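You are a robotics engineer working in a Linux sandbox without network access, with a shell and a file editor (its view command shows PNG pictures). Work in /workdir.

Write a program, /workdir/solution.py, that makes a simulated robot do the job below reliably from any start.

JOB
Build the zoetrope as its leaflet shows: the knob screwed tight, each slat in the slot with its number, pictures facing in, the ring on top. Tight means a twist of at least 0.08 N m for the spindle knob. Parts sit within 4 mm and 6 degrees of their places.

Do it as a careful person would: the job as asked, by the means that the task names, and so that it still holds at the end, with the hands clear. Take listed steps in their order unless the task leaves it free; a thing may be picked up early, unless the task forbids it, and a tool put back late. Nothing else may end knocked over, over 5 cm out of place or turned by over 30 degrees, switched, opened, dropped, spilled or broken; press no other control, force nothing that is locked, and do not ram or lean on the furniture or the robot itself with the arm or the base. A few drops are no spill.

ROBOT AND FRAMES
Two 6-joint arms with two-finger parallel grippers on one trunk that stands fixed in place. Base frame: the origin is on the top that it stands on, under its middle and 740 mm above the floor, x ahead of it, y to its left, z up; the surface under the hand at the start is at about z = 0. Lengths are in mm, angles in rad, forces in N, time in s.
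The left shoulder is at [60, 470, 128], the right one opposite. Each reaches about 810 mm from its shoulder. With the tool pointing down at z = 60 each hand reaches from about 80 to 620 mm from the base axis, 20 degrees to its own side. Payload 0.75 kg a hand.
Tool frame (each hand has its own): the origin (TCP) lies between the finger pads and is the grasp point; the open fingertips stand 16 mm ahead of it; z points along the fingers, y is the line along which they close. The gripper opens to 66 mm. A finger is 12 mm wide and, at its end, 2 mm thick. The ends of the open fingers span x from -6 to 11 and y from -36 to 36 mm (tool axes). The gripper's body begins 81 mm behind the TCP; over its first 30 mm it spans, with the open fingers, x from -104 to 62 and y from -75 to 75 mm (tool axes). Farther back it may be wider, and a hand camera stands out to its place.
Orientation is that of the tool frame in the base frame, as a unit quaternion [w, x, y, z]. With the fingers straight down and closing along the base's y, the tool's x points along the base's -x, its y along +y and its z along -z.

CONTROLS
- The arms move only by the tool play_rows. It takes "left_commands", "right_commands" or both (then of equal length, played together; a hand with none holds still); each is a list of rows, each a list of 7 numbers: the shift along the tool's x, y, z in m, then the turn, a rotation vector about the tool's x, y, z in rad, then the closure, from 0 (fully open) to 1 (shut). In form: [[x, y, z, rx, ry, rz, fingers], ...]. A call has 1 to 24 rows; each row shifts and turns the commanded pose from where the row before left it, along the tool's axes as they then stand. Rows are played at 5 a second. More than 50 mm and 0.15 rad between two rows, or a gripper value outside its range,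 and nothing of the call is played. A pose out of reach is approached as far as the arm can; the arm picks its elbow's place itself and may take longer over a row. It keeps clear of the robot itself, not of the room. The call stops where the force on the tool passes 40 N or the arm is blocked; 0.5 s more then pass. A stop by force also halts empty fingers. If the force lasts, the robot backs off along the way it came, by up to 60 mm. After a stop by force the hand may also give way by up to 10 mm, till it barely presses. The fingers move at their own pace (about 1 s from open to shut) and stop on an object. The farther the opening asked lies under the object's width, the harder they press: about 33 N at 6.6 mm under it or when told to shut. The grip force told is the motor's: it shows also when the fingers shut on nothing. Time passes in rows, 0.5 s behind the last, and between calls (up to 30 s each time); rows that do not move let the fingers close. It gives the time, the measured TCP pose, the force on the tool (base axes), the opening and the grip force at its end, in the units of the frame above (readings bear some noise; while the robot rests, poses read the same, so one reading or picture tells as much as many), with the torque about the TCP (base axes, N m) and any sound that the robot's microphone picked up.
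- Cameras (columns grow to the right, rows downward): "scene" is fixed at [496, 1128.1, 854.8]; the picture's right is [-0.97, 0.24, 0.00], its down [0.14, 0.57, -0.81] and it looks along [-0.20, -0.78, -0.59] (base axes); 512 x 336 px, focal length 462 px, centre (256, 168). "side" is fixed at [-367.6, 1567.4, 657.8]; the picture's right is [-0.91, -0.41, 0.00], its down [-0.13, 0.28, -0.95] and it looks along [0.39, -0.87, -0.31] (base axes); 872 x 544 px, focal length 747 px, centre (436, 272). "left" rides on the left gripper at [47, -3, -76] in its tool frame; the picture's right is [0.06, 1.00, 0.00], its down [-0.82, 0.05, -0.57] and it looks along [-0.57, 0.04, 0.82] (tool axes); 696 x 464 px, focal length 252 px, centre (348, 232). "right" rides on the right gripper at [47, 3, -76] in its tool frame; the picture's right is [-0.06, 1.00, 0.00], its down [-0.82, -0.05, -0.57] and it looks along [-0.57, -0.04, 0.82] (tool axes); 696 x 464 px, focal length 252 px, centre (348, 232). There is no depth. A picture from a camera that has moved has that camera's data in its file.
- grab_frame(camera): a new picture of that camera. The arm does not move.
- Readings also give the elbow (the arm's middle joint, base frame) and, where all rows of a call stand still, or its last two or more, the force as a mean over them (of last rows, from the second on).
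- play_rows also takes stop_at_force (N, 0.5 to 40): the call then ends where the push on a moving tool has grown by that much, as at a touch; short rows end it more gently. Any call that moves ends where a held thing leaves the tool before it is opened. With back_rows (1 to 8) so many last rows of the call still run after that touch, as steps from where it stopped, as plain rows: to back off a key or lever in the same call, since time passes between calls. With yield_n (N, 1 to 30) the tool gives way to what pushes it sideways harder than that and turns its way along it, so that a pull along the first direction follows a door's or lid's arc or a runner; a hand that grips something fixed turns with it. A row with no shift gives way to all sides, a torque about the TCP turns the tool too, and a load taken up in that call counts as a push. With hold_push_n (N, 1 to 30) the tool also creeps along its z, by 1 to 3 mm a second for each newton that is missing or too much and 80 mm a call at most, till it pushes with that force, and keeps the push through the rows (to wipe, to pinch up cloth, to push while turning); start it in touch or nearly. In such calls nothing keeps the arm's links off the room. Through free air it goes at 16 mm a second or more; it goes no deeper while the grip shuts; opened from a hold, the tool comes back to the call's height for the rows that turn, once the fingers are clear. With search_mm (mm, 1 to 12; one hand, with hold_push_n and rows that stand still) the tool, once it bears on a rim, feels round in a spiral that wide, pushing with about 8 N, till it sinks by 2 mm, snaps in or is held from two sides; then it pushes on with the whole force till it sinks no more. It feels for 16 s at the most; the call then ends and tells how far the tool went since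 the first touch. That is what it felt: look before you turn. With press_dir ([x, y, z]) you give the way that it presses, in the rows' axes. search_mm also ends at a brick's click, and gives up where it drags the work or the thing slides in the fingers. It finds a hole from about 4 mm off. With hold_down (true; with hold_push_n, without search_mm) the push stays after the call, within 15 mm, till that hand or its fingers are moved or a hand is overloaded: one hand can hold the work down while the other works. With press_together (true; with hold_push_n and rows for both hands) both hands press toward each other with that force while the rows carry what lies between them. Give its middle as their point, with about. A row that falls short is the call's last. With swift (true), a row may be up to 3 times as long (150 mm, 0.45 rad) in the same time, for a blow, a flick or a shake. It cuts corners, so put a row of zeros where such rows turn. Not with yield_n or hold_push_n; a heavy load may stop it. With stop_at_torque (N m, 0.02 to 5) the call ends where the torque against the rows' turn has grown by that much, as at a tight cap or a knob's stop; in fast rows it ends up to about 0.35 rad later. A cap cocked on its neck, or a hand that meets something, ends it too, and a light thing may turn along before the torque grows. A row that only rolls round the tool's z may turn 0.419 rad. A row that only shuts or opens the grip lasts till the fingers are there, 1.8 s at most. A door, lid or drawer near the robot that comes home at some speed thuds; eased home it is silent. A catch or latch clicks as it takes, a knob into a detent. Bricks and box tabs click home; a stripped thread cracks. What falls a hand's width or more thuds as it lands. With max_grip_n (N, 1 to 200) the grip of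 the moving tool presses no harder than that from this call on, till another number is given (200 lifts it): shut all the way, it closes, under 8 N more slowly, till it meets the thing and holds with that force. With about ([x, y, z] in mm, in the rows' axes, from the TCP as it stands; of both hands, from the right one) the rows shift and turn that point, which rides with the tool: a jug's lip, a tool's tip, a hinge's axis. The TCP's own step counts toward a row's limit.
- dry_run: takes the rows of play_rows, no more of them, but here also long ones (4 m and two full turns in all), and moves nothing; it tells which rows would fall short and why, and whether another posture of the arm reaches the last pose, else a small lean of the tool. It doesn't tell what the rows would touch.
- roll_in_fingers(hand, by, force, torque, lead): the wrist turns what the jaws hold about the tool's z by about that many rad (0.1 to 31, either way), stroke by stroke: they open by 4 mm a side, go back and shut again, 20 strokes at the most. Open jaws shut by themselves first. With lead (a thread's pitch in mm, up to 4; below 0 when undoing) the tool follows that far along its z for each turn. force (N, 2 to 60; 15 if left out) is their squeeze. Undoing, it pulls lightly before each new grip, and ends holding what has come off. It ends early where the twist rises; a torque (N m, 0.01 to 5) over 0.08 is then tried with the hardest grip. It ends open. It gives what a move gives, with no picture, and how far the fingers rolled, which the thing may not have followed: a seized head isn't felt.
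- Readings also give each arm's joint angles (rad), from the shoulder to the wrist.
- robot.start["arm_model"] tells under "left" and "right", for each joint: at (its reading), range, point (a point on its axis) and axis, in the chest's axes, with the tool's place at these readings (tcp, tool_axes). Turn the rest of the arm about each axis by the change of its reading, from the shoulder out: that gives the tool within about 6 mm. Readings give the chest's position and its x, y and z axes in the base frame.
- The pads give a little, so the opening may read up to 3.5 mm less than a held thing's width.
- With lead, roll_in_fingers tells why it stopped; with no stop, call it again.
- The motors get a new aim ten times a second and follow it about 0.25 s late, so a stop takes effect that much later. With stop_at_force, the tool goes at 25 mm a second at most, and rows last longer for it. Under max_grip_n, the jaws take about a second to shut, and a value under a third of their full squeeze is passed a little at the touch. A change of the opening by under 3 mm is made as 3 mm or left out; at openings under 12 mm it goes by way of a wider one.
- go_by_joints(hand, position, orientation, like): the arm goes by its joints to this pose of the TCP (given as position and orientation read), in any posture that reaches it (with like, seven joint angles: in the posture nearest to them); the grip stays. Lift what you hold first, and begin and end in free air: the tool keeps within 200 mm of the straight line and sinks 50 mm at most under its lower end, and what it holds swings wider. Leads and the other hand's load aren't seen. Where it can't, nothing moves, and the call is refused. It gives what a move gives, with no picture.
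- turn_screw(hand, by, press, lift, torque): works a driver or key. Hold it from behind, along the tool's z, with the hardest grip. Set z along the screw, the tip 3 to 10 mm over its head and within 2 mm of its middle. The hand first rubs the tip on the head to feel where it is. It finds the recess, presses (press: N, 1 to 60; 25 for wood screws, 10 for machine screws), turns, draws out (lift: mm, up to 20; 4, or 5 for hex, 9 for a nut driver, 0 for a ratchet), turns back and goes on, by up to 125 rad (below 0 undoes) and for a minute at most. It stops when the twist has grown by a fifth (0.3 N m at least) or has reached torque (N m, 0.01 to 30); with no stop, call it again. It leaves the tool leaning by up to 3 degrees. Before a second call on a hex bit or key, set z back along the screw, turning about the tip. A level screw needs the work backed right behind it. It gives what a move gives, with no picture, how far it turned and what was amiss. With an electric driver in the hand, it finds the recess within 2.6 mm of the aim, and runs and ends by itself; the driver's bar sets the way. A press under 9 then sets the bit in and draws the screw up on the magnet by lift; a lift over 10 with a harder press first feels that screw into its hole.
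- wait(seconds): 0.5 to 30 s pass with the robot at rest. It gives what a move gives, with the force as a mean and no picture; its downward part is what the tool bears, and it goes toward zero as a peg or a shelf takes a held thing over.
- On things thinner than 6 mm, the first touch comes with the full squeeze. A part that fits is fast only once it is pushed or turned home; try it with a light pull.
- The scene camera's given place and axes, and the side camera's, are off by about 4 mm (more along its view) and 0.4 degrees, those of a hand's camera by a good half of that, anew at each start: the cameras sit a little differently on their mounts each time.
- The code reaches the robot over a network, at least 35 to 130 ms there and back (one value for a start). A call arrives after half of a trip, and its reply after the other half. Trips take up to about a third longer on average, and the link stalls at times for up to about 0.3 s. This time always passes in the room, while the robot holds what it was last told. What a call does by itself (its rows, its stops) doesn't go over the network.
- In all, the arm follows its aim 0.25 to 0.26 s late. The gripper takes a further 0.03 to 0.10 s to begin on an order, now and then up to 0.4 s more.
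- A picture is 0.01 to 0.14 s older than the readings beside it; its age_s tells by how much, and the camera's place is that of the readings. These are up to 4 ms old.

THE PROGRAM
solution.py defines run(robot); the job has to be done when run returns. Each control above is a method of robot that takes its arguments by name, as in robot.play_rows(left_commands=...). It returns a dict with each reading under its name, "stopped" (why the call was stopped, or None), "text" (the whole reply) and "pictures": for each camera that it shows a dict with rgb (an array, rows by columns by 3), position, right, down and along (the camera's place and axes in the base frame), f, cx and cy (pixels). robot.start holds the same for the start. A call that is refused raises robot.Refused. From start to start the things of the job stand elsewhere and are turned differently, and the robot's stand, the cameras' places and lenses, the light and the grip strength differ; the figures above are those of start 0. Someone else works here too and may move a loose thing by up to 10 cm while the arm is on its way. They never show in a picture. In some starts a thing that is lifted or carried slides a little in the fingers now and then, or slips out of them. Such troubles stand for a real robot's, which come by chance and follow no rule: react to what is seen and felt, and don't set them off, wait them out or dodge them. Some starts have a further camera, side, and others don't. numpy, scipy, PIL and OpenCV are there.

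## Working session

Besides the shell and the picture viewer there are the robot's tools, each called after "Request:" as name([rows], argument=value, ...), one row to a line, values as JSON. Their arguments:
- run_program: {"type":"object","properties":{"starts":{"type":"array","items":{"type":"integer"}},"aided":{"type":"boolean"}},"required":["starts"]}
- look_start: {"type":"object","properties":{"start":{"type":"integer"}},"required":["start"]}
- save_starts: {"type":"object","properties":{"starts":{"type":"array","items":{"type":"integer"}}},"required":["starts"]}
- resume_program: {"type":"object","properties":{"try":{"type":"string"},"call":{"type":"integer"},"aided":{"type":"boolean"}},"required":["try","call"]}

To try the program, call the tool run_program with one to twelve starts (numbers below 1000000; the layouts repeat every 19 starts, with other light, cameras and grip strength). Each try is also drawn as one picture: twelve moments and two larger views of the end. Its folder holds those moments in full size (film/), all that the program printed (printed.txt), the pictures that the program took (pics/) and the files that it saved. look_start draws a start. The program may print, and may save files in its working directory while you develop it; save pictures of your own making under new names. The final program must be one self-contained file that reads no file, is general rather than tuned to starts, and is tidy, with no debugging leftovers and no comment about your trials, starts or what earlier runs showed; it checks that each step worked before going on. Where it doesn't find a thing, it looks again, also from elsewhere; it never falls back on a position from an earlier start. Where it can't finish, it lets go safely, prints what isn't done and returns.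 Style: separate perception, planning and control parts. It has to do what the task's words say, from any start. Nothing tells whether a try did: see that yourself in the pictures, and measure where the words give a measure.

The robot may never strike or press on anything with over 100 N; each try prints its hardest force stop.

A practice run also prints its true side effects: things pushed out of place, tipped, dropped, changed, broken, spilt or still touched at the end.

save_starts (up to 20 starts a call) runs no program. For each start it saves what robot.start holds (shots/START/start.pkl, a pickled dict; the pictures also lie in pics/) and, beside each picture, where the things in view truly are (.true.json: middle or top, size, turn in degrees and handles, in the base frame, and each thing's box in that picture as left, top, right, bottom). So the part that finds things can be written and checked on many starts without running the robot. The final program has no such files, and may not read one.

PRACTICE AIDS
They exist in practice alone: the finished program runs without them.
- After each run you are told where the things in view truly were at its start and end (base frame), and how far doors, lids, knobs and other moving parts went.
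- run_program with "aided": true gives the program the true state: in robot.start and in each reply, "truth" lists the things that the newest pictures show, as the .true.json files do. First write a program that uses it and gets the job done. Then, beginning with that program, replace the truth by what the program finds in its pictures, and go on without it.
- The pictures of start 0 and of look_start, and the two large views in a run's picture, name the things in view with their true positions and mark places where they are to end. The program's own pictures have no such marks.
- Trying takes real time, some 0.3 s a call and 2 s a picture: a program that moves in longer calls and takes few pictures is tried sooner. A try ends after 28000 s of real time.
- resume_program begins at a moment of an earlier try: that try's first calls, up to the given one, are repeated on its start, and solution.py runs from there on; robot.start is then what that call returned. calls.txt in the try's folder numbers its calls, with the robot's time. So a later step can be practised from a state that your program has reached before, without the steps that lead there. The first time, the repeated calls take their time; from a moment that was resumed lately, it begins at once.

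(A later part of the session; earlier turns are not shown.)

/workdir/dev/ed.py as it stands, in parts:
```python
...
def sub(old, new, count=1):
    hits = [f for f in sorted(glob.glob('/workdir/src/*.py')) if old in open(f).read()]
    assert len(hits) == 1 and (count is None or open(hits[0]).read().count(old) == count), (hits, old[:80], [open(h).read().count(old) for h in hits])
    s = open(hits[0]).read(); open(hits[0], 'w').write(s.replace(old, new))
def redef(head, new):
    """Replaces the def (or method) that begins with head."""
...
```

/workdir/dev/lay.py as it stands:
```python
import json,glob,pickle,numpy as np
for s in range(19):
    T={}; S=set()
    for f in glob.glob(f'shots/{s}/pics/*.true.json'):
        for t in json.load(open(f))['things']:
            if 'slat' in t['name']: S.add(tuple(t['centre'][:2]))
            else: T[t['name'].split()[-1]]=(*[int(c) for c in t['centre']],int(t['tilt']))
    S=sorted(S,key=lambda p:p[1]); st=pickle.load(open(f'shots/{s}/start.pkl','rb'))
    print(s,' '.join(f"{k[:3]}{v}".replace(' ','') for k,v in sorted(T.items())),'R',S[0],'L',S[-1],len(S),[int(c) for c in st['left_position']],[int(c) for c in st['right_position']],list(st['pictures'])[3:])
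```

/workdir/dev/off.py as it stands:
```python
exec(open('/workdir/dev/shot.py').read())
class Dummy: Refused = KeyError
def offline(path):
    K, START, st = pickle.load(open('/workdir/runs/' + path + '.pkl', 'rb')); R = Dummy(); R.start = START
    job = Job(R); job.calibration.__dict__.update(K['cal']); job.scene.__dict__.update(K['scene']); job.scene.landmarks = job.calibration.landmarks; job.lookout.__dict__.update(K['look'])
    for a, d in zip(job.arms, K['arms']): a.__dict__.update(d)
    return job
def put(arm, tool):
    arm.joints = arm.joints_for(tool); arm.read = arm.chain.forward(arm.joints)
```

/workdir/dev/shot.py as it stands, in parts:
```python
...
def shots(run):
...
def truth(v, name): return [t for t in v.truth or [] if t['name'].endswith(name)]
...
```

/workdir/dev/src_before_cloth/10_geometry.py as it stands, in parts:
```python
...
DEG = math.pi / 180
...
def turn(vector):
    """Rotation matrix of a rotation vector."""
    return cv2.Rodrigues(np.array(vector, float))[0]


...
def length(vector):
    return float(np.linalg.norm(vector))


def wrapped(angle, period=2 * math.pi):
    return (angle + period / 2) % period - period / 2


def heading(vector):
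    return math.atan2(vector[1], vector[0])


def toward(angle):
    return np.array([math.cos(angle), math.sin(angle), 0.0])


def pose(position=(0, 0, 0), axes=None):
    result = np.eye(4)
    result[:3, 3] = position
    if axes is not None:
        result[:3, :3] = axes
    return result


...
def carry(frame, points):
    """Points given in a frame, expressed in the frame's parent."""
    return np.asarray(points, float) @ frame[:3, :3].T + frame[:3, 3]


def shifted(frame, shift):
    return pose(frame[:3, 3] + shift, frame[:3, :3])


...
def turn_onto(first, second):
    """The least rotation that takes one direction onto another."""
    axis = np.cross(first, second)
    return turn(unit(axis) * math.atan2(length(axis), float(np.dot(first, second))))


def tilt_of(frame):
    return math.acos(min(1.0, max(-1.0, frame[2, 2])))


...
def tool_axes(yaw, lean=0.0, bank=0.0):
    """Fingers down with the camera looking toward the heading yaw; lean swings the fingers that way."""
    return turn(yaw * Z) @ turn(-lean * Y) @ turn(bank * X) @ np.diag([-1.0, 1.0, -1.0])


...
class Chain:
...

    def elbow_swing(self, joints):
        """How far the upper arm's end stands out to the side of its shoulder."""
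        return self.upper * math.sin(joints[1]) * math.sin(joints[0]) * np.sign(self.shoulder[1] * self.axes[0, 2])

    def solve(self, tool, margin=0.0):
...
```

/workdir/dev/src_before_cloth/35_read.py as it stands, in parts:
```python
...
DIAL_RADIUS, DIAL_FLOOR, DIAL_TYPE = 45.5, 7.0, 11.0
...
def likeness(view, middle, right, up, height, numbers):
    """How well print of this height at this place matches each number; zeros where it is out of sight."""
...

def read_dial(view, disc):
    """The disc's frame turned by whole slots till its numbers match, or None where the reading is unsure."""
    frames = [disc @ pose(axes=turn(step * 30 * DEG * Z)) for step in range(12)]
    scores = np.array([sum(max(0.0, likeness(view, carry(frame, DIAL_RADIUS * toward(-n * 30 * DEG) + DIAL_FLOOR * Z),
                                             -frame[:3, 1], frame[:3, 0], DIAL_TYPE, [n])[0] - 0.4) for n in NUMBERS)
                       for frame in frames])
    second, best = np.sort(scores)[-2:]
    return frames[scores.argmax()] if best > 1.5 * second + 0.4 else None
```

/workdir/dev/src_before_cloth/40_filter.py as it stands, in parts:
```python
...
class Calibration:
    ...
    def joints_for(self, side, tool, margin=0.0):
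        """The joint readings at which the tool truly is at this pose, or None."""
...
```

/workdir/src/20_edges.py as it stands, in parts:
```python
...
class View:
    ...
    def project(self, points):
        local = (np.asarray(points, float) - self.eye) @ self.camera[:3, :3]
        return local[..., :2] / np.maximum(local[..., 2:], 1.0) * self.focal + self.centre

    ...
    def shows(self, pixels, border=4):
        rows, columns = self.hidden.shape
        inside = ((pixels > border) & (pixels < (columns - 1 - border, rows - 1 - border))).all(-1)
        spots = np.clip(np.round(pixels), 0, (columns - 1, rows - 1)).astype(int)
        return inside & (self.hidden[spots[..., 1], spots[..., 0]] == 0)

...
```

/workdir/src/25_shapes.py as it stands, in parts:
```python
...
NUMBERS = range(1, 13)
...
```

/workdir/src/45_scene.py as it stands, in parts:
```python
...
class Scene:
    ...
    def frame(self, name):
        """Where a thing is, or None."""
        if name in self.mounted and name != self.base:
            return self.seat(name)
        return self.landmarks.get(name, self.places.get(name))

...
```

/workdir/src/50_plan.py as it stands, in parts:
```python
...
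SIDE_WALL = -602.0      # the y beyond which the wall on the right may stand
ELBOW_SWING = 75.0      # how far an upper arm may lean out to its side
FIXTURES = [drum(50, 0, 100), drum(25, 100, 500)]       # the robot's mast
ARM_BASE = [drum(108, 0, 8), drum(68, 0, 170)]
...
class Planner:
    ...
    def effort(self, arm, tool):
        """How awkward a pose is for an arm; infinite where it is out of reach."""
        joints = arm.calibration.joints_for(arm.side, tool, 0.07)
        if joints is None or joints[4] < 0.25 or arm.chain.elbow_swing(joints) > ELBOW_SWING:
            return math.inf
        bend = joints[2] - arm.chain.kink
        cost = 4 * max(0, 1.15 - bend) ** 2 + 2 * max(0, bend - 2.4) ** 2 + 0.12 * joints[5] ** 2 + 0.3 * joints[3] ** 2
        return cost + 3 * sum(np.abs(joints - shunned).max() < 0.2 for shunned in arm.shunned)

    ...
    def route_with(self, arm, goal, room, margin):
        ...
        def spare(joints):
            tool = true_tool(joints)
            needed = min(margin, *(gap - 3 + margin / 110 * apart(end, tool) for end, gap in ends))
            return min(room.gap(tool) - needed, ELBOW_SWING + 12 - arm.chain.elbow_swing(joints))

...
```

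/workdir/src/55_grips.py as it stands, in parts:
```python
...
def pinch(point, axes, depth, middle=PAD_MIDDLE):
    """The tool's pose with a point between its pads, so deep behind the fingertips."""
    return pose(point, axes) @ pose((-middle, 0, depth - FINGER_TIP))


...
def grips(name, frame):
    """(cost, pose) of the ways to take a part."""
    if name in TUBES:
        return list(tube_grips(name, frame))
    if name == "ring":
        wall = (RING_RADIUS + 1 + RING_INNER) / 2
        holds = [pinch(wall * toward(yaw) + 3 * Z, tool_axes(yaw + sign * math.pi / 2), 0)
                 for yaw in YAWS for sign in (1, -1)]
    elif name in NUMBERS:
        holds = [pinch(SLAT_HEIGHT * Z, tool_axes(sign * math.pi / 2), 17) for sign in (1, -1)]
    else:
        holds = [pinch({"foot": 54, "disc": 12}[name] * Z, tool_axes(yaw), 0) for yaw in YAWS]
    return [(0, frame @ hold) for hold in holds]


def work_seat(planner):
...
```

```bash
cd /workdir && cat > tmp/a.py <<'EOF'
exec(open('/workdir/dev/off.py').read())
np.set_printoptions(precision=2, suppress=True, linewidth=200)
job = offline('034_start95/k_end')
P = job.planner; sc = job.scene
fr = sc.frame('disc'); print(fr[:3,3], tilt_of(fr)/DEG, sc.axis)
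L = job.arms[0]
print(L.chain.limits)
for c, tool in grips('disc', fr):
    for t in (tool, shifted(tool, 45*Z)):
        j = L.calibration.joints_for('left', t, 0.0)
        print(round(heading(-tool[:3,0])/DEG), None if j is None else (j, round(L.chain.elbow_swing(j))), P.effort(L, t), end=' | ')
    print()
EOF
python tmp/a.py; tail -30 runs/034_start95/out.txt
```

```text
[157.22 250.88   9.43] 6.6264826247578705 [234.99  21.16  -0.  ]
[[-3.05  3.05]
 [-1.82  1.22]
 [ 0.03  3.11]
 [-3.05  3.05]
 [-1.83  2.2 ]
 [-3.05  3.05]]
47 (array([ 1.25, -0.19,  2.48, -0.11,  0.82,  2.18]), 55) 0.5726118124109012 | 47 (array([ 1.25, -0.3 ,  2.4 , -0.09,  1.01,  2.14]), 86) inf | 
62 (array([ 1.25, -0.19,  2.48, -0.11,  0.82,  2.44]), 55) 0.7191615066774923 | 62 (array([ 1.25, -0.3 ,  2.4 , -0.09,  1.01,  2.41]), 86) inf | 
77 (array([ 1.25, -0.19,  2.48, -0.11,  0.82,  2.71]), 56) 0.8830282891995151 | 77 (array([ 1.25, -0.3 ,  2.4 , -0.1 ,  1.01,  2.67]), 87) inf | 
92 (array([ 1.26, -0.19,  2.48, -0.12,  0.82,  2.97]), 56) 1.0641995513677807 | 92 (array([ 1.26, -0.3 ,  2.4 , -0.1 ,  1.01,  2.94]), 87) inf | 
107 (array([ 1.26, -0.19,  2.48, -0.12,  0.82, -3.04]), 56) inf | 107 None inf | 
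122 (array([ 1.27, -0.19,  2.48, -0.12,  0.82, -2.78]), 56) 0.9305051818619885 | 122 (array([ 1.26, -0.3 ,  2.4 , -0.1 ,  1.01, -2.81]), 87) inf | 
137 (array([ 1.27, -0.19,  2.48, -0.12,  0.82, -2.51]), 56) 0.7617593945126105 | 137 (array([ 1.27, -0.3 ,  2.4 , -0.1 ,  1.01, -2.55]), 87) inf | 
152 (array([ 1.27, -0.19,  2.48, -0.12,  0.82, -2.25]), 55) 0.6102822151450281 | 152 (array([ 1.27, -0.3 ,  2.4 , -0.1 ,  1.01, -2.28]), 87) inf | 
167 (array([ 1.28, -0.19,  2.48, -0.12,  0.82, -1.98]), 55) 0.4760719391087462 | 167 (array([ 1.27, -0.3 ,  2.4 , -0.1 ,  1.01, -2.02]), 86) inf | 
-178 (array([ 1.28, -0.19,  2.48, -0.12,  0.82, -1.72]), 54) 0.3590417413155894 | -178 (array([ 1.28, -0.3 ,  2.4 , -0.1 ,  1.01, -1.75]), 85) inf | 
-163 (array([ 1.28, -0.18,  2.47, -0.12,  0.82, -1.46]), 53) 0.2590364156686632 | -163 (array([ 1.28, -0.29,  2.39, -0.1 ,  1.01, -1.49]), 84) inf | 
-148 (array([ 1.28, -0.18,  2.47, -0.12,  0.82, -1.2 ]), 52) 0.17585483141486785 | -148 (array([ 1.28, -0.29,  2.39, -0.1 ,  1.01, -1.23]), 83) inf | 
-133 (array([ 1.28, -0.18,  2.47, -0.12,  0.82, -0.94]), 52) 0.1092749826244774 | -133 (array([ 1.27, -0.29,  2.39, -0.1 ,  1.01, -0.97]), 83) inf | 
-118 (array([ 1.27, -0.18,  2.46, -0.12,  0.82, -0.68]), 51) 0.059078765191669345 | -118 (array([ 1.27, -0.28,  2.38, -0.1 ,  1.01, -0.71]), 82) inf | 
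-103 (array([ 1.27, -0.17,  2.46, -0.12,  0.82, -0.42]), 50) 0.025074220863273745 | -103 (array([ 1.27, -0.28,  2.38, -0.1 ,  1.01, -0.45]), 81) inf | 
-88 (array([ 1.27, -0.17,  2.46, -0.12,  0.82, -0.16]), 50) 0.007113703108183768 | -88 (array([ 1.27, -0.28,  2.38, -0.1 ,  1.01, -0.19]), 81) inf | 
-73 (array([ 1.26, -0.17,  2.46, -0.12,  0.82,  0.1 ]), 50) 0.005107060805287209 | -73 (array([ 1.26, -0.28,  2.38, -0.1 ,  1.01,  0.06]), 81) inf | 
-58 (array([ 1.26, -0.17,  2.46, -0.11,  0.82,  0.35]), 50) 0.019029404935392246 | -58 (array([ 1.26, -0.28,  2.38, -0.1 ,  1.01,  0.32]), 81) inf | 
-43 (array([ 1.25, -0.17,  2.46, -0.11,  0.82,  0.61]), 50) 0.04892330692297621 | -43 (array([ 1.25, -0.28,  2.38, -0.09,  1.01,  0.58]), 81) inf | 
-28 (array([ 1.25, -0.18,  2.46, -0.11,  0.82,  0.87]), 51) 0.09489542344150081 | -28 (array([ 1.25, -0.28,  2.38, -0.09,  1.01,  0.84]), 82) inf | 
-13 (array([ 1.25, -0.18,  2.47, -0.11,  0.82,  1.13]), 52) 0.1571076358457024 | -13 (array([ 1.25, -0.29,  2.39, -0.09,  1.01,  1.1 ]), 82) inf | 
2 (array([ 1.25, -0.18,  2.47, -0.11,  0.82,  1.39]), 52) 0.2357629294228984 | 2 (array([ 1.25, -0.29,  2.39, -0.09,  1.01,  1.36]), 83) inf | 
17 (array([ 1.25, -0.18,  2.47, -0.11,  0.82,  1.65]), 53) 0.33108650454352634 | 17 (array([ 1.25, -0.29,  2.39, -0.09,  1.01,  1.62]), 84) inf | 
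32 (array([ 1.25, -0.19,  2.47, -0.11,  0.82,  1.91]), 54) 0.44330306032825617 | 32 (array([ 1.25, -0.3 ,  2.39, -0.09,  1.01,  1.88]), 85) inf | 
  92   141     sight v34 foot -> True fit(0.80,115) d[-0.1 -0.1 -0.   0.2 -1.   0.2] m5 est [235.1  21.1  47.5] ^0.0>0 true [228.0, 18.0, 47.0] ^0>-88.0
  92   141   pick bearing
  92   141    choose_grip bearing -> (L,[ 3.5 -0.  17.5]^180.0>180,48.00) tool [368.8 233.8  26.2]^0.3>-0
  95   146    refit v35 bearing -> True fit(0.90,70) d[-0.1  0.1 -0.  -0.7  0.1 -0.6] est [364.7 233.9  14.2] ^0.2>0 true [360.0, 229.0, 15.0] ^0>140.0
 100   151    close_on L -> True gap 24.9 off [ 0.1 -0.3 -0.   0.2 -1.6  0.5]
 104   158   check_load L -> v36 fit(0.82,50) d[-0.8 -0.4  0.  -0.2 -0.7  0.4] slid [-0.1 -0.8 -0.  -0.6 -0.4 -0.4]est [237.1  22.3 111.7] ^0.7>-75 true [230.0, 20.0, 112.0] ^0>65.0
 104   158   confirm_base L v36
 104   158    sight v36 foot -> True fit(0.94,107) d[-0.  -0.   0.1  0.3 -0.4 -0.4] m8 est [235.   21.   47.5] ^0.0>0 true [228.0, 18.0, 47.0] ^0>-88.0
 113   166   lower 16.2 went 15.1 [-1.  -0.  86.1] gap 24.9
 117   173  check_seat bearing
 118   173   sight v37 foot -> True fit(0.96,117) d[-0.  -0.  -0.  -0.1  0.2  0.2] m1 est [235.   21.2  47.5] ^0.0>0 true [228.0, 18.0, 47.0] ^0>-88.0
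 118   173   fit_at_seat v37 bearing -> fit(0.80,35) fit(0.80,35) d[-0.2 -0.3  0.   0.  -0.5 -1.6] est [235.   20.7  40.4] ^0.3>0 true [228.0, 18.0, 42.0] ^0>66.0
 118   173  KEPT disc
 118   173  slip_on disc
 118   173   bring_foot_near 
 118   173   pick disc
 118   173    TROUBLE choose_grip no hand can take the disc
 118   173  EXC Trouble('no hand can take the disc') [('mount', 2799), ('mount', 2629), ('slip_on', 2340), ('pick_upright', 2246), ('pick', 2203), ('take_hold', 2184), ('choose_grip', 1370)]
 119   175  slip_on disc
 119   175   bring_foot_near 
 119   175   pick disc
 119   175    TROUBLE choose_grip no hand can take the disc
 119   175  EXC Trouble('no hand can take the disc') [('mount', 2799), ('mount', 2629), ('slip_on', 2340), ('pick_upright', 2246), ('pick', 2203), ('take_hold', 2184), ('choose_grip', 1370)]
 120   177  slip_on disc
 120   177   bring_foot_near 
 120   177   pick disc
 120   177    TROUBLE choose_grip no hand can take the disc
 120   177  EXC Trouble('no hand can take the disc') [('mount', 2799), ('mount', 2629), ('slip_on', 2340), ('pick_upright', 2246), ('pick', 2203), ('take_hold', 2184), ('choose_grip', 1370)]
 121   180  KEPT end
 121   180  END ['foot', 'bearing'] cpu 24
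```

```bash
cd /workdir && python dev/lay.py; tail -25 runs/034_start91/out.txt
```

```text
0 bea(360,229,15,0) dis(153,249,22,7) foo(236,46,47,0) spa(376,77,6,0) R (400.0, -380.0) L (411.0, 474.0) 12 [381, 377, 245] [349, -50, 246] ['side']
1 bea(268,428,15,0) dis(274,234,22,0) foo(325,26,47,0) spa(459,216,15,0) R (497.0, -395.0) L (485.0, 463.0) 12 [286, 207, 301] [286, -35, 265] ['side']
2 bea(198,327,6,0) dis(228,208,21,6) foo(324,34,47,0) spa(208,412,9,90) R (499.0, -416.0) L (475.0, 480.0) 12 [325, 263, 281] [340, -90, 243] ['side']
3 bea(500,504,6,0) dis(137,232,20,5) foo(240,34,47,0) spa(227,457,15,0) R (403.0, -415.0) L (411.0, 474.0) 12 [309, 282, 316] [341, -87, 243] ['side']
4 bea(215,426,6,0) dis(255,282,22,0) foo(352,42,47,0) spa(290,400,15,0) R (480.0, -412.0) L (507.0, 480.0) 12 [275, 221, 325] [286, -40, 283] ['side']
5 bea(254,453,15,0) dis(311,319,22,0) foo(266,95,47,0) spa(113,248,6,0) R (430.0, -360.0) L (461.0, 524.0) 12 [300, 290, 270] [287, -27, 243] ['side']
6 bea(337,438,15,0) dis(227,248,21,6) foo(318,49,47,0) spa(242,394,15,0) R (511.0, -406.0) L (500.0, 464.0) 12 [345, 235, 245] [344, -77, 243] ['side']
7 bea(292,445,15,0) dis(330,267,22,0) foo(336,25,47,0) spa(205,411,9,90) R (511.0, -406.0) L (477.0, 474.0) 12 [402, 324, 244] [349, -45, 243] ['side']
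8 bea(512,482,6,0) dis(246,247,22,0) foo(216,34,47,0) spa(319,112,6,0) R (400.0, -422.0) L (398.0, 451.0) 12 [361, 305, 271] [287, -21, 242] ['side']
9 boa(396,339,11,0) dis(249,420,21,6) foo(350,39,47,0) kno(409,-301,18,0) rin(320,-173,17,0) spa(701,278,6,0) R (501.0, -284.0) L (511.0, 474.0) 10 [338, 244, 245] [340, -94, 243] ['side']
10 bea(268,149,6,0) dis(271,302,22,0) foo(356,34,47,0) spa(314,183,15,0) R (502.0, -389.0) L (511.0, 474.0) 12 [278, 218, 319] [347, -60, 243] ['side']
11 bea(313,499,15,0) dis(261,269,22,0) foo(215,48,47,0) spa(27,148,6,0) R (377.0, -416.0) L (411.0, 474.0) 12 [340, 242, 245] [350, -50, 243] ['side']
12 bea(411,476,15,0) dis(225,301,22,6) foo(317,60,47,0) spa(246,423,15,0) R (499.0, -368.0) L (488.0, 451.0) 12 [411, 368, 244] [287, -25, 243] ['side']
13 bea(241,526,15,0) dis(284,321,22,0) foo(307,90,47,0) spa(163,242,9,90) R (451.0, -333.0) L (427.0, 530.0) 12 [360, 369, 245] [395, -470, 203] ['side']
14 bea(123,290,6,0) dis(261,269,22,0) foo(237,59,47,0) spa(109,345,6,0) R (398.0, -418.0) L (411.0, 474.0) 12 [292, 300, 331] [350, -48, 243] ['side']
15 bea(428,229,15,0) dis(242,399,22,0) foo(314,6,47,0) spa(632,456,6,0) R (501.0, -411.0) L (491.0, 460.0) 12 [307, 174, 244] [348, -58, 243] ['side']
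16 bea(222,68,6,0) dis(237,285,22,0) foo(324,32,47,0) spa(284,416,15,0) R (494.0, -405.0) L (485.0, 480.0) 12 [301, 183, 244] [285, -49, 285] ['side']
17 bea(360,519,6,0) dis(265,235,22,0) foo(335,10,47,0) spa(191,411,6,0) R (490.0, -413.0) L (511.0, 474.0) 12 [304, 178, 245] [342, -88, 244] ['side']
18 bea(472,192,15,0) dis(244,388,21,6) foo(360,9,47,0) spa(388,130,6,0) R (487.0, -393.0) L (506.0, 479.0) 12 [282, 213, 295] [345, -71, 243] ['side']
 105   172   close_on L -> True gap 17.7 off [-0.3 -0.5 -0.   0.9 -0.4  0.9]
 106   174  put_aside L
 106   174   put_down L [332.4 283.6   9. ]^0.0>45
 110   183    lower 12.0 went 7.3 [-85.  292.7   9.8] gap 17.7
 113   188  put_cloth_back [694.3 413.7   0. ]
 113   188   carry_cloth L [112.4 263.6   0. ] [694.3 413.7   0. ] 6
 113   188    choose_cloth_way L [112.4 263.6   0. ] [694.3 413.7   0. ] -> ([105.8 259.8  31.5]^140.0>-150,[687.8 409.9  31.5]^140.0>-150)
 123   223    lay_cloth L [687.8 409.9  31.5]^140.0>-150 -> None
 127   226   cloths_in  -> ([683.4 435.5   0. ])
 127   226   cloth_near [694.3 413.7   0. ] -> [683.4 435.5   0. ]
 127   226  KEPT bearing
 127   226  slip_on bearing
 127   226   bring_foot_near 
 127   226    TROUBLE choose_grip no hand can take the foot
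 127   226  EXC Trouble('no hand can take the foot') [('mount', 2799), ('mount', 2629), ('slip_on', 2339), ('bring_foot_near', 2256), ('take_hold', 2184), ('choose_grip', 1370)]
 127   226  slip_on bearing
 127   226   bring_foot_near 
 127   226    TROUBLE choose_grip no hand can take the foot
 127   226  EXC Trouble('no hand can take the foot') [('mount', 2799), ('mount', 2629), ('slip_on', 2339), ('bring_foot_near', 2256), ('take_hold', 2184), ('choose_grip', 1370)]
 127   226  slip_on bearing
 127   226   bring_foot_near 
 127   226    TROUBLE choose_grip no hand can take the foot
 127   226  EXC Trouble('no hand can take the foot') [('mount', 2799), ('mount', 2629), ('slip_on', 2339), ('bring_foot_near', 2256), ('take_hold', 2184), ('choose_grip', 1370)]
 128   230  KEPT end
 128   230  END ['foot'] cpu 35
```

View /workdir/start0/pics/000_side.png

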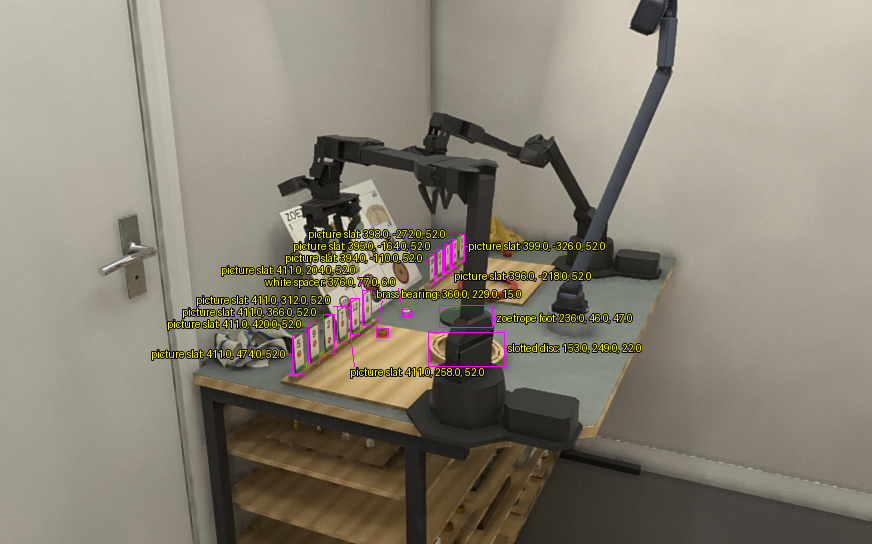

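```bash
cd /workdir && ls runs | tail -15; ls shots | head -30; ls runs/034_start91; grep -l STOPPED runs/*/out.txt | head -30
```

```text
031_start9
032_start16
033_start16
034_start101
034_start105
034_start108
034_start110
034_start47
034_start66
034_start91
034_start95
034_start96
034_start97
034_start98
034_start99
0
1
10
11
12
13
14
15
16
17
18
2
3
4
5
6
7
8
9
calls.txt
film
film.png
k_bearing.pkl
k_end.pkl
moves.txt
out.txt
pics
printed.txt
shots.pkl
solution.py
v
runs/016_start1/out.txt
runs/016_start16/out.txt
runs/017_start16/out.txt
runs/020_start16/out.txt
runs/022_start0/out.txt
runs/022_start1/out.txt
runs/022_start10/out.txt
runs/022_start16/out.txt
runs/022_start4/out.txt
runs/022_start5/out.txt
runs/023_start41/out.txt
runs/023_start43/out.txt
runs/023_start46/out.txt
runs/023_start49/out.txt
runs/023_start50/out.txt
runs/023_start52/out.txt
runs/023_start55/out.txt
runs/023_start56/out.txt
runs/024_start60/out.txt
runs/024_start72/out.txt
runs/024_start74/out.txt
runs/025_start78/out.txt
runs/025_start81/out.txt
runs/025_start83/out.txt
runs/025_start84/out.txt
runs/025_start87/out.txt
runs/025_start88/out.txt
runs/025_start89/out.txt
runs/025_start90/out.txt
runs/025_start94/out.txt
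```

```bash
cd /workdir && grep -n "KEPT 8" runs/034_start96/out.txt; sed -n '/KEPT 8/,$p' runs/034_start96/out.txt | cut -c1-230 | head -70; python dev/shot.py 034_start96 84 85 86 87 88 89
```

```text
278: 452   699  KEPT 8
 452   699  KEPT 8
 452   699  insert_slat 8
 452   699   bring_slot_round 8
 452   699   pick 8
 452   699    choose_grip 8 -> (R,[-0.  -3.5 84. ]^180.0>90,25.00) tool [ 492.  -348.    94.2]^0.2>-86
 456   709    refit v79 8 -> True fit(0.91,48) d[ 0.1  0.1 -0.5 -1.5  0.3 -0.4] est [ 490.5 -344.4   52.3] ^0.1>4 true [493.0, -341.0, 52.0] ^0>-85.0
 460   713    close_on R -> True gap 1.8 off [-0.   0.2 -0.3 -0.2  0.1 -1.8]
 465   726   check_load R -> v80 fit(0.91,48) d[ 0.1  0.1 -0.5 -1.5  0.3 -0.4] slid [ 0.   0.   0.2 -0.3  0.1  0.9]est [145.6   2.7 115.1] ^0.7>180 true [149.0, 4.0, 115.0] ^1>90.0
 465   726   confirm_base R v80
 465   726    sight v80 disc -> True fit(0.97,128) d[-0.   0.1 -0.   0.   0.3  0. ] m1 est [232.5   4.8  61.3] ^0.2>60 true [235.0, 6.0, 61.0] ^0>-30.0
 468   729   lower 13.5 went 12.0 [-68.5  -0.1  56.9] gap 1.8
 469   730   lower 10.1 went 6.9 [-68.3  -0.4  50.1] gap 1.8
 471   734   swing_round R 0.52 -> None
 472   734   lower 4.0 went 0.2 [-59.5 -34.4  50.2] gap 1.8
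 475   738  check_seat 8
 476   738   sight v81 disc -> True fit(0.98,110) d[ 0.2  0.1  0.   0.  -0.4  0. ] m0 est [232.5   4.4  61.4] ^0.3>90 true [236.0, 6.0, 61.0] ^0>0.0
 476   738   fit_at_seat v81 8 -> fit(0.98,52) fit(0.98,52) d[-0.5 -0.3 -0.8  0.   0.3 -1.4] est [173.2 -29.1  93.9] ^0.3>-151 true [176.0, -27.0, 95.0] ^0>120.0
 476   738  KEPT 9
 476   738  insert_slat 9
 476   738   bring_slot_round 9
 476   738   pick 9
 476   738    choose_grip 9 -> (L,[ 0.   3.5 84. ]^180.0>-90,25.00) tool [484.7 415.6  94. ]^0.2>95
 480   749    refit v82 9 -> True fit(0.97,61) d[-0.1 -0.  -0.2  0.8 -3.4  0.3] est [485.8 408.6  52.9] ^0.3>5 true [489.0, 409.0, 52.0] ^0>-86.0
 485   754    close_on L -> True gap 1.8 off [ 0.2 -0.1  0.1 -0.7  0.2 -0.3]
 490   767   check_load L -> v83 fit(0.97,61) d[-0.1 -0.  -0.2  0.8 -3.4  0.3] slid [ 0.1  0.1 -0.1 -1.5 -0.2  2.6]est [145.    3.4 112.1] ^0.5>-180 true [148.0, 5.0, 113.0] ^0>90.0
 490   767   confirm_base L v83
 490   767    sight v83 disc -> True fit(0.96,149) d[-0.1  0.  -0.  -0.3  0.4 -0.2] m3 est [232.4   4.6  61.3] ^0.2>90 true [236.0, 6.0, 61.0] ^0>0.0
 493   770   lower 13.4 went 11.8 [-68.2   1.1  57.1] gap 1.8
 494   772   lower 10.2 went 7.6 [-68.5   2.   49.5] gap 1.8
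 496   775   swing_round L 0.53 -> None
 497   776   lower 4.0 went 1.3 [-60.9 -32.1  49.6] gap 1.8
 500   780  check_seat 9
 501   780   sight v84 disc -> True fit(0.97,135) d[-0.  -0.2 -1.2 -0.   0.3  0. ] m0 est [232.3   4.9  61.3] ^0.1>119 true [235.0, 6.0, 61.0] ^0>28.0
 501   780   fit_at_seat v84 9 -> fit(0.94,50) fit(0.94,50) d[-0.9  1.7  0.5 -0.1 -0.1 -1.5] est [173.6 -27.1  93.7] ^1.8>-151 true [177.0, -25.0, 95.0] ^2>119.0
 501   780  KEPT 10
 501   780  insert_slat 10
 501   780   bring_slot_round 10
 501   780   pick 10
 501   780    choose_grip 10 -> (R,[ 0.  -3.5 84. ]^180.0>90,25.00) tool [ 474.3 -132.3   94.3]^0.4>-86
 505   790    refit v85 10 -> True fit(0.92,49) d[ 0.2  0.2  0.2 -1.5  1.3 -0.2] est [ 473.  -127.6   52.6] ^0.3>4 true [475.0, -126.0, 52.0] ^0>-85.0
 512   797    close_on R -> True gap 1.8 off [ 0.1  0.1  0.1 -0.2  1.1 -1.2]
 517   810   check_load R -> v86 fit(0.92,49) d[ 0.2  0.2  0.2 -1.5  1.3 -0.2] slid [-0.1 -0.   0.4 -1.   0.   1.5]est [144.3   8.1 115.3] ^0.2>178 true [148.0, 10.0, 116.0] ^0>88.0
 517   810   confirm_base R v86
 517   810    sight v86 disc -> True fit(0.93,104) d[ 0.1  0.1 -0.  -0.1  0.2 -0.1] m1 est [232.2   5.   61.3] ^0.1>118 true [235.0, 6.0, 61.0] ^0>28.0
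 520   813   lower 15.3 went 17.5 [-68.6  -0.3  53.1] gap 1.8
 521   814   lower 6.4 went 3.8 [-68.3  -0.3  49.4] gap 1.8
 523   818   swing_round R 0.55 -> None
 524   818   lower 4.0 went 0.5 [-58.5 -34.9  49.1] gap 1.8
 527   822  check_seat 10
 528   822   sight v87 disc -> True fit(0.90,79) d[ 0.1  0.1  8.   0.3 -0.6 -0. ] m4 est [232.6   4.4  61.3] ^0.3>157 true [236.0, 6.0, 61.0] ^0>60.0
 528   822   fit_at_seat v87 10 -> fit(0.36,19) fit(0.36,19) d[ 1.3  0.9 -0.3  0.5 -0.1 -1.2] est [179.5 -37.8  94.1] ^1.8>-143 true [177.0, -28.0, 95.0] ^0>120.0
 531   827   sight v88 disc -> True fit(0.88,123) d[-0.1 -0.1 -0.   0.   0.   0. ] m0 est [232.6   4.4  61.3] ^0.2>157 true [236.0, 6.0, 61.0] ^0>60.0
 531   827   fit_at_seat v88 10 -> fit(0.40,21) fit(0.40,21) d[-2.9  0.1  0.4 -3.2  1.2  4. ] est [175.2 -33.3  99.2] ^2.8>-143 true [177.0, -28.0, 95.0] ^0>120.0
 533   830   sight v89 disc -> True fit(0.90,74) d[ 0.   0.  -0.1 -0.2 -0.  -0. ] m1 est [232.5   4.4  61.3] ^0.2>157 true [236.0, 6.0, 61.0] ^0>60.0
 533   830   fit_at_seat v89 10 -> fit(0.49,26) fit(0.49,26) d[-1.7 -0.7 -0.5  0.1  0.6  4.9] est [177.8 -34.8 100.1] ^1.6>-144 true [177.0, -28.0, 95.0] ^0>120.0
 535   833   sight v90 disc -> True fit(0.87,137) d[-0.  -0.  -0.  -0.4 -0.1 -0.2] m1 est [232.5   4.4  61.3] ^0.2>157 true [236.0, 6.0, 61.0] ^0>60.0
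 535   833   fit_at_seat v90 10 -> fit(0.19,10) fit(0.19,10) d[ 2.1  1.4 -0.3  0.4 -0.4 -1.3] est [179.5 -38.6  93.9] ^2.8>-143 true [177.0, -28.0, 95.0] ^0>120.0
 535   833   TROUBLE check_seat the slat 10 does not sit in its place
 535   833  EXC Trouble('the slat 10 does not sit in its place') [('mount', 2799), ('mount', 2637), ('check_seat', 2378)]
 536   834  insert_slat 10
 536   834   bring_slot_round 10
 539   841    sight v91 disc -> True fit(0.72,94) d[-0.1 -0.  -6.9  0.   3.2 -0.2] m0 est [232.5   4.7  61.1] ^0.1>150 true [236.0, 6.0, 61.0] ^0>60.0
 543   846    close_on R -> True gap 14.1 off [ 0.2 -0.2  0.   0.1  1.1 -0.4]
 544   848    swing_round R -0.64 -> None
 547   852    confirm_base L
 551   862     sight v92 disc -> True fit(0.94,184) d[0.  0.  0.1 0.2 0.1 0.1] m0 est [232.7   4.8  61.1] ^0.1>113 true [236.0, 6.0, 61.0] ^0>22.0
 551   862   pick 10
 551   862    find 10
 551   862     read_racks 
 575   895     read_racks  -> None [(11, [485.0, -291.0]), (12, [498.0, 248.0])]
```

View /workdir/tmp/m.png

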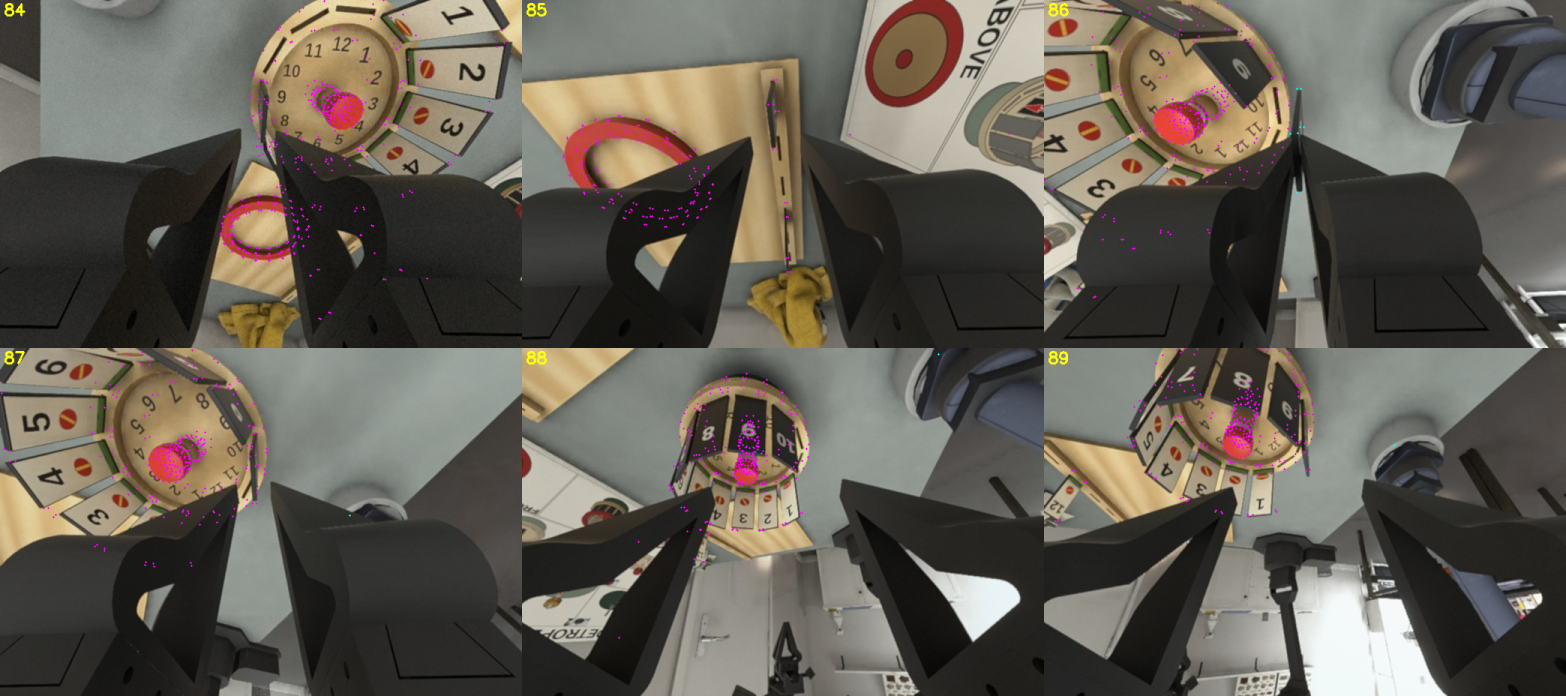

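```bash
cd /workdir && grep -h "TROUBLE" runs/02[2-9]_*/out.txt runs/03*/out.txt | sed 's/^ *[0-9]* *[0-9]* *//' | sed 's/[0-9]\+/N/g' | sort | uniq -c | sort -rn; echo; grep -l "slipped" runs/*/out.txt; ls -d runs/02[2-9]_* runs/03* | wc -l; grep -h "END" runs/02[2-9]_*/out.txt runs/03*/out.txt | grep -c ring; cat dev/shot.py
```

```text
     27 TROUBLE put_aside there is no room to put the spacer down
     13 TROUBLE find the disc is nowhere to be seen
      7 TROUBLE pick the slat N is nowhere to be seen
      6 TROUBLE choose_grip no hand can take the spacer
      3 TROUBLE find the right hand was stopped on its way
      3 TROUBLE find the bearing is nowhere to be seen
      3 TROUBLE choose_grip no hand can take the foot
      3 TROUBLE choose_grip no hand can take the disc
      3 TROUBLE bring_slot_round the left hand has no free way
      3 TROUBLE bring_slot_round slot N does not come round
      2 TROUBLE insert_slat slat N does not go into its slot
      2 TROUBLE find the ring is nowhere to be seen
      2 TROUBLE check_seat the slat N does not sit in its place
      2 TROUBLE check_seat the ring does not sit in its place
      1 TROUBLE pick the right hand cannot reach [ N. -N.  N.]
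      1 TROUBLE pick the bearing slipped out of the hand
      1 TROUBLE insert_slat the right hand cannot reach [N.  N. N.]
      1 TROUBLE check_seat the spacer does not sit in its place

runs/023_start41/out.txt
54
44
exec(open('/workdir/dev/load.py').read())
U6 = np.array([57.3, 57.3, 57.3, 1, 1, 1])
def shots(run):
    V = {}
    for d in pickle.load(open(f'/workdir/runs/{run}/shots.pkl', 'rb')): V[d['id']] = d
    def get(i):
        d = V[i]; rgb = cv2.imread(f'/workdir/runs/{run}/v/{i}.jpg')[..., ::-1]
        v = View(dict(rgb=rgb, f=d['focal'], cx=d['centre'][0] + .5, cy=d['centre'][1] + .5), d['camera']); v.__dict__.update(d)
        return v.without(carry(v.tool, h) for h in finger_hulls(v.gap))
    get.all = V
    return get
def truth(v, name): return [t for t in v.truth or [] if t['name'].endswith(name)]
if __name__ == '__main__' and len(__import__('sys').argv) > 2 and __import__('sys').argv[0].endswith('shot.py'):
    import sys; ims = []
    for a in sys.argv[1:]:
        if not a.isdigit(): g = shots(a); continue
        v = g(int(a)); items = []
        if v.load: items.append(carry(v.tool @ v.in_hand, np.concatenate(bodies(v.load))))
        else: items.append(np.zeros((1, 3)))
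        items.append(np.concatenate([carry(f, b) for n, f in v.things.items() for b in bodies(n)]) if v.things else np.zeros((1, 3)))
        im = overlay(v, items, k=1); cv2.putText(im, a, (5, 20), 0, .7, (255, 255, 0), 2); ims.append(im)
    sheet(ims, min(len(ims), 2 if len(ims) < 5 else 3), scale=1 if len(ims) < 5 else 0.75)
```

```bash
cd /workdir && grep -B12 -A25 "slipped" runs/023_start41/out.txt | cut -c1-220; grep -h "slat.* is nowhere" -l runs/*/out.txt; cat runs/023_start41/printed.txt | head
```

```text
  66   112   sight v30 foot -> True fit(0.80,118) d[-0.   0.1 -0.1 -0.2 -0.  -0.4] m4 est [245.7  36.3  47.5] ^0.0>0 true [240.0, 35.0, 47.0] ^0>-98.0
  66   112   refit v30 foot -> True fit(0.80,118) d[-0.   0.1 -0.1 -0.2 -0.  -0.4] est [245.7  36.3  47.5] ^0.0>0 true [240.0, 35.0, 47.0] ^0>-98.0
  74   120   close_on L -> True gap 7.6 off [ 0.4  0.3  0.  -0.3  0.2 -1.7]
  81   130   study L foot
  84   133    sight v31 foot -> False fit(0.71,113) d[-0.  -0.  -0.  -7.9 -4.   0.1]
  86   136    sight v32 foot -> True fit(0.84,117) d[-0.1 -0.   0.   0.2  0.4  0.2] m2 est [235.7   0.5  47.5] ^0.0>-0 true [230.0, -1.0, 47.0] ^0>-98.0
  86   136  slip_on bearing
  86   136   pick bearing
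  86   136    choose_grip bearing -> (L,[ 3.5  0.  17.5]^180.0>-180,48.00) tool [503.4 511.4  17.3]^0.2>0
  89   143    refit v33 bearing -> True fit(0.68,53) d[ 0.2  0.3  0.  -0.1 -0.3 -0.7] est [499.8 511.1   5.1] ^0.5>0 true [500.0, 504.0, 6.0] ^0>149.0
  96   150    close_on L -> True gap 23.9 off [-0.2  0.3  0.4 -0.1 -0.1 -0. ]
  97   152    STOPPED stopped in row 6 (left hand): the held thing left the tool; the commanded pose is now the measured one
  97   152    TROUBLE pick the bearing slipped out of the hand
  98   153  bring_foot_near 
  98   153  slip_on bearing
  98   153   pick bearing
  98   153    find bearing
 101   156     candidates  -> ([496. 510.   0.])
 101   156     fit_tube v34 -> (0.74,[497.1 510.2  -0.1]^0.2>0)
 101   156     recognise v34 bearing -> True est [497.  510.2   5.9] ^0.2>0 true [497.0, 504.0, 6.0] ^0>157.0
 101   156    choose_grip bearing -> (L,[ 3.5 -0.  17.5]^180.0>180,48.00) tool [500.5 510.3  17.4]^0.2>0
 104   159    refit v35 bearing -> True fit(0.72,55) d[ 0.1 -0.1  0.  -0.2  0.7 -0.5] est [496.8 510.9   5.5] ^0.3>0 true [497.0, 504.0, 6.0] ^0>157.0
 109   165    close_on L -> True gap 23.2 off [ 0.2  0.2  0.3  0.1  4.4 -0.4]
 113   174   check_load L -> v36 fit(0.64,38) d[-0.1 -0.  -0.   0.5 -1.  -0.8] est [238.    0.3 111.9] ^0.4>-75 true [232.0, -1.0, 112.0] ^0>81.0
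 113   174   confirm_base L v36
 113   174    sight v36 foot -> True fit(0.92,105) d[-0.   0.1 -0.  -0.5 -0.  -0.1] m1 est [235.5   0.5  47.5] ^0.0>-0 true [230.0, -1.0, 47.0] ^0>-98.0
 118   178   lower 14.7 went 9.3 [-0.  -0.3 90.4] gap 23.2
 122   186   check_seat L bearing
 123   186    sight v37 foot -> True fit(0.98,119) d[-0.  -0.   0.   0.3  0.4  0.1] m1 est [235.7   0.8  47.5] ^0.0>-0 true [230.0, -1.0, 47.0] ^0>-98.0
 123   186    offset_from_seat v37 bearing -> [-0.   0.   0.  -0.5 -0.1  1.2] fit(0.59,41) d[-0.3  0.1  0.  -0.5 -0.1  1.2] est [235.2   0.8  43.2] ^0.3>0 true [230.0, -1.0, 42.0] ^0>82.0
 123   186  KEPT disc
 123   186  bring_foot_near 
 123   186  slip_on disc
 123   186   pick disc
 123   186    choose_grip disc -> (L,[-2.5  2.5 28. ]^180.0>-45,45.70) tool [137.2 229.5  36.3]^5.4>-114
 126   191    sight v38 disc -> True fit(0.96,330) d[ 0.1  0.  -0.   0.  -0.6 -0.4] m4 est [140.1 233.   21.4] ^5.3>111 true [137.0, 232.0, 20.0] ^5>20.0
 126   191    refit v38 disc -> True fit(0.96,330) d[ 0.1  0.  -0.   0.  -0.6 -0.4] est [140.1 233.   21.4] ^5.3>111 true [137.0, 232.0, 20.0] ^5>20.0
 132   197    close_on L -> True gap 23.2 off [-0.3 -0.1  0.2  0.8 -1.2 -0.5]
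runs/025_start78/out.txt
runs/025_start89/out.txt
runs/034_start96/out.txt
```

```bash
cd /workdir && cat dev/ed.py && cat > tmp/e.py <<'EOF'
import sys; sys.path.insert(0,'dev')
from ed import *
sub('''    def elbow_swing(self, joints):
        """How far the upper arm's end stands out to the side of its shoulder."""
        return self.upper * math.sin(joints[1]) * math.sin(joints[0]) * np.sign(self.shoulder[1] * self.axes[0, 2])
''', '''    def elbow_y(self, joints):
        """Where the upper arm ends, across the table."""
        return self.shoulder[1] + self.upper * math.sin(joints[1]) * math.sin(joints[0]) * np.sign(self.axes[0, 2])
''')
sub('''ELBOW_SWING = 75.0      # how far an upper arm may lean out to its side
''', '''ELBOW_LIMIT = SIDE_WALL + 57.0
''')
sub('arm.chain.elbow_swing(joints) > ELBOW_SWING', 'arm.chain.elbow_y(joints) < ELBOW_LIMIT')
sub('ELBOW_SWING + 12 - arm.chain.elbow_swing(joints))', 'arm.chain.elbow_y(joints) - ELBOW_LIMIT + 12)')
sub('''    else:
        holds = [pinch({"foot": 54, "disc": 12}[name] * Z, tool_axes(yaw), 0) for yaw in YAWS]
    return [(0, frame @ hold) for hold in holds]
''', '''    elif name == "foot":
        return [(3 * lean, frame @ pinch(62 * Z, tool_axes(yaw, lean), 8))
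                for yaw in YAWS for lean in np.array([0, 14, 28]) * DEG]
    else:
        holds = [pinch(12 * Z, tool_axes(yaw), 0) for yaw in YAWS]
    return [(0, frame @ hold) for hold in holds]
''')
redef('def read_dial(', '''def read_dial(view, disc):
    """How far the disc's frame has to turn till its numbers match, or None where the reading is unsure."""
    def score(frame):
        return sum(max(0.0, likeness(view, carry(frame, DIAL_RADIUS * toward(-n * 30 * DEG) + DIAL_FLOOR * Z),
                                     -frame[:3, 1], frame[:3, 0], DIAL_TYPE, [n])[0] - 0.4) for n in NUMBERS)

    angles = np.r_[np.arange(-16, 17, 2), np.arange(30, 331, 30)] * DEG
    scores = np.array([score(disc @ pose(axes=turn(angle * Z))) for angle in angles])
    near = np.abs(angles - angles[scores.argmax()]) < 7 * DEG
    if scores.max() < 1.5 * scores[~near].max() + 0.4:
        return None
    return float(np.average(angles, weights=near * np.maximum(scores - scores.max() / 2, 0)))
''')
EOF
python tmp/e.py; grep -n "def read_dial" -A18 src/35_read.py; cat dev/load.py | head -20
```

```text
import glob
def sub(old, new, count=1):
    hits = [f for f in sorted(glob.glob('/workdir/src/*.py')) if old in open(f).read()]
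    assert len(hits) == 1 and (count is None or open(hits[0]).read().count(old) == count), (hits, old[:80], [open(h).read().count(old) for h in hits])
    s = open(hits[0]).read(); open(hits[0], 'w').write(s.replace(old, new))
def redef(head, new):
    """Replaces the def (or method) that begins with head."""
    hits = [f for f in sorted(glob.glob('/workdir/src/*.py')) if head in open(f).read()]
    assert len(hits) == 1 and open(hits[0]).read().count(head) == 1, (hits, head)
    L = open(hits[0]).read().split('\n'); i = next(i for i, l in enumerate(L) if head in l); ind = len(L[i]) - len(L[i].lstrip()); j = i + 1
    while j < len(L) and (not L[j].strip() or len(L[j]) - len(L[j].lstrip()) > ind): j += 1
    while not L[j - 1].strip(): j -= 1
    new = new.strip('\n')
    if not new:
        while j < len(L) - 1 and not L[j].strip(): j += 1
    L[i:j] = new.split('\n') if new else []; open(hits[0], 'w').write('\n'.join(L))
46:def read_dial(view, disc):
47-    """How far the disc's frame has to turn till its numbers match, or None where the reading is unsure."""
48-    def score(frame):
49-        return sum(max(0.0, likeness(view, carry(frame, DIAL_RADIUS * toward(-n * 30 * DEG) + DIAL_FLOOR * Z),
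50-                                     -frame[:3, 1], frame[:3, 0], DIAL_TYPE, [n])[0] - 0.4) for n in NUMBERS)
51-
52-    angles = np.r_[np.arange(-16, 17, 2), np.arange(30, 331, 30)] * DEG
53-    scores = np.array([score(disc @ pose(axes=turn(angle * Z))) for angle in angles])
54-    near = np.abs(angles - angles[scores.argmax()]) < 7 * DEG
55-    if scores.max() < 1.5 * scores[~near].max() + 0.4:
56-        return None
57-    return float(np.average(angles, weights=near * np.maximum(scores - scores.max() / 2, 0)))
import os, glob, pickle
os.environ['OMP_NUM_THREADS']='1'; os.environ['OPENBLAS_NUM_THREADS']='1'
for _f in sorted(glob.glob('/workdir/src/*.py')): exec(compile(open(_f).read(), _f, 'exec'))
np.set_printoptions(precision=2, suppress=True, linewidth=220)
def overlay(v, items, box=None, k=2, gamma=1):
    im = cv2.resize((255*(v.rgb/255)**gamma).astype(np.uint8), None, fx=k, fy=k, interpolation=cv2.INTER_CUBIC)
    for P, col in zip(items, [(0,255,255),(255,0,255),(0,0,255),(0,255,0)]*9):
        for p in v.project(P):
            if np.all(np.abs(p) < 5000): cv2.circle(im, (int((p[0] + .5) * k), int((p[1] + .5) * k)), 1, col, -1)
    if box is not None:
        x0,y0,x1,y1=[int(b) for b in box]; im=cv2.copyMakeBorder(im,400*k,400*k,400*k,400*k,cv2.BORDER_CONSTANT)[(y0+400)*k:(y1+400)*k, (x0+400)*k:(x1+400)*k]
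    return im
def around(v,p,r): u=np.clip(v.project(p),-100,800).astype(int); return (u[0]-r,u[1]-r,u[0]+r,u[1]+r)
def sheet(ims, cols, out='/workdir/tmp/m.png', scale=1):
    h=max(i.shape[0] for i in ims); w=max(i.shape[1] for i in ims); M=np.zeros((h*((len(ims)+cols-1)//cols),w*cols,3),np.uint8)
    for j,i in enumerate(ims): M[j//cols*h:j//cols*h+i.shape[0],j%cols*w:j%cols*w+i.shape[1]]=i
    if scale!=1: M=cv2.resize(M,None,fx=scale,fy=scale,interpolation=cv2.INTER_AREA)
    cv2.imwrite(out,M[...,::-1])
def pts(shape,T,v): return placed(shape(carry(inverse(T),v.eye)),T).points
def load_log(run): return pickle.load(open(f'/workdir/runs/{run}/log.pkl','rb'))
```

```bash
cd /workdir && cat > tmp/a.py <<'EOF'
exec(open('/workdir/dev/shot.py').read())
import time
res = {p: [] for p in (0, 8, -5, 90, 97)}; t0 = time.time(); n = 0
for run in sorted(glob.glob('runs/034_*')):
    g = shots(os.path.basename(run))
    for i, d in g.all.items():
        if 'disc' not in d['things'] or 'disc' not in d['mounted']: continue
        v = g(i); T = truth(v, 'disc'); D = d['things']['disc']
        if not T or length(v.eye - D[:3,3]) > 330 or not v.shows(v.project(D[:3,3][None]))[0]: continue
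        n += 1
        for p in res:
            F = pose(D[:3,3], turn_onto(Z, D[:3,2]) @ turn((T[0]['yaw'] + 90 + p) * DEG * Z))
            a = read_dial(v, F)
            res[p].append((run[-8:], i, np.nan if a is None else wrapped(a + p * DEG) / DEG))
for p, r in res.items():
    e = np.array([x[2] for x in r]); ok = ~np.isnan(e)
    print(p, len(e), 'read', ok.mean().round(2), 'mean', e[ok].mean().round(2), 'sd', e[ok].std().round(2), 'big', [(a, b, round(c, 1)) for a, b, c in r if abs(c) > 2.5][:12])
print((time.time() - t0) / n / 5)
print([x for x in res[8] if '96' in x[0] and x[1] > 83])
EOF
python tmp/a.py
```

```text
0 450 read 1.0 mean 0.02 sd 0.57 big []
8 450 read 1.0 mean 0.02 sd 0.57 big []
-5 450 read 1.0 mean 0.03 sd 0.63 big []
90 450 read 1.0 mean 0.0 sd 0.0 big []
97 450 read 0.0 mean nan sd nan big []
0.168721981048584
[('_start96', 84, 0.6990252153626798), ('_start96', 86, 1.0907549720286414), ('_start96', 87, -0.6950079769944003), ('_start96', 88, 0.7016196363763695), ('_start96', 89, 1.1303567490636428), ('_start96', 90, -0.04290545036817979), ('_start96', 91, -1.4740819897655026)]/workdir/tmp/a.py:17: RuntimeWarning: Mean of empty slice.
  print(p, len(e), 'read', ok.mean().round(2), 'mean', e[ok].mean().round(2), 'sd', e[ok].std().round(2), 'big', [(a, b, round(c, 1)) for a, b, c in r if abs(c) > 2.5][:12])
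numpy/_core/_methods.py:144: RuntimeWarning: invalid value encountered in scalar divide
  ret = ret.dtype.type(ret / rcount)
numpy/_core/_methods.py:222: RuntimeWarning: Degrees of freedom <= 0 for slice
  ret = _var(a, axis=axis, dtype=dtype, out=out, ddof=ddof,
numpy/_core/_methods.py:180: RuntimeWarning: invalid value encountered in divide
  arrmean = um.true_divide(arrmean, div, out=arrmean,
numpy/_core/_methods.py:214: RuntimeWarning: invalid value encountered in scalar divide
  ret = ret.dtype.type(ret / rcount)
```

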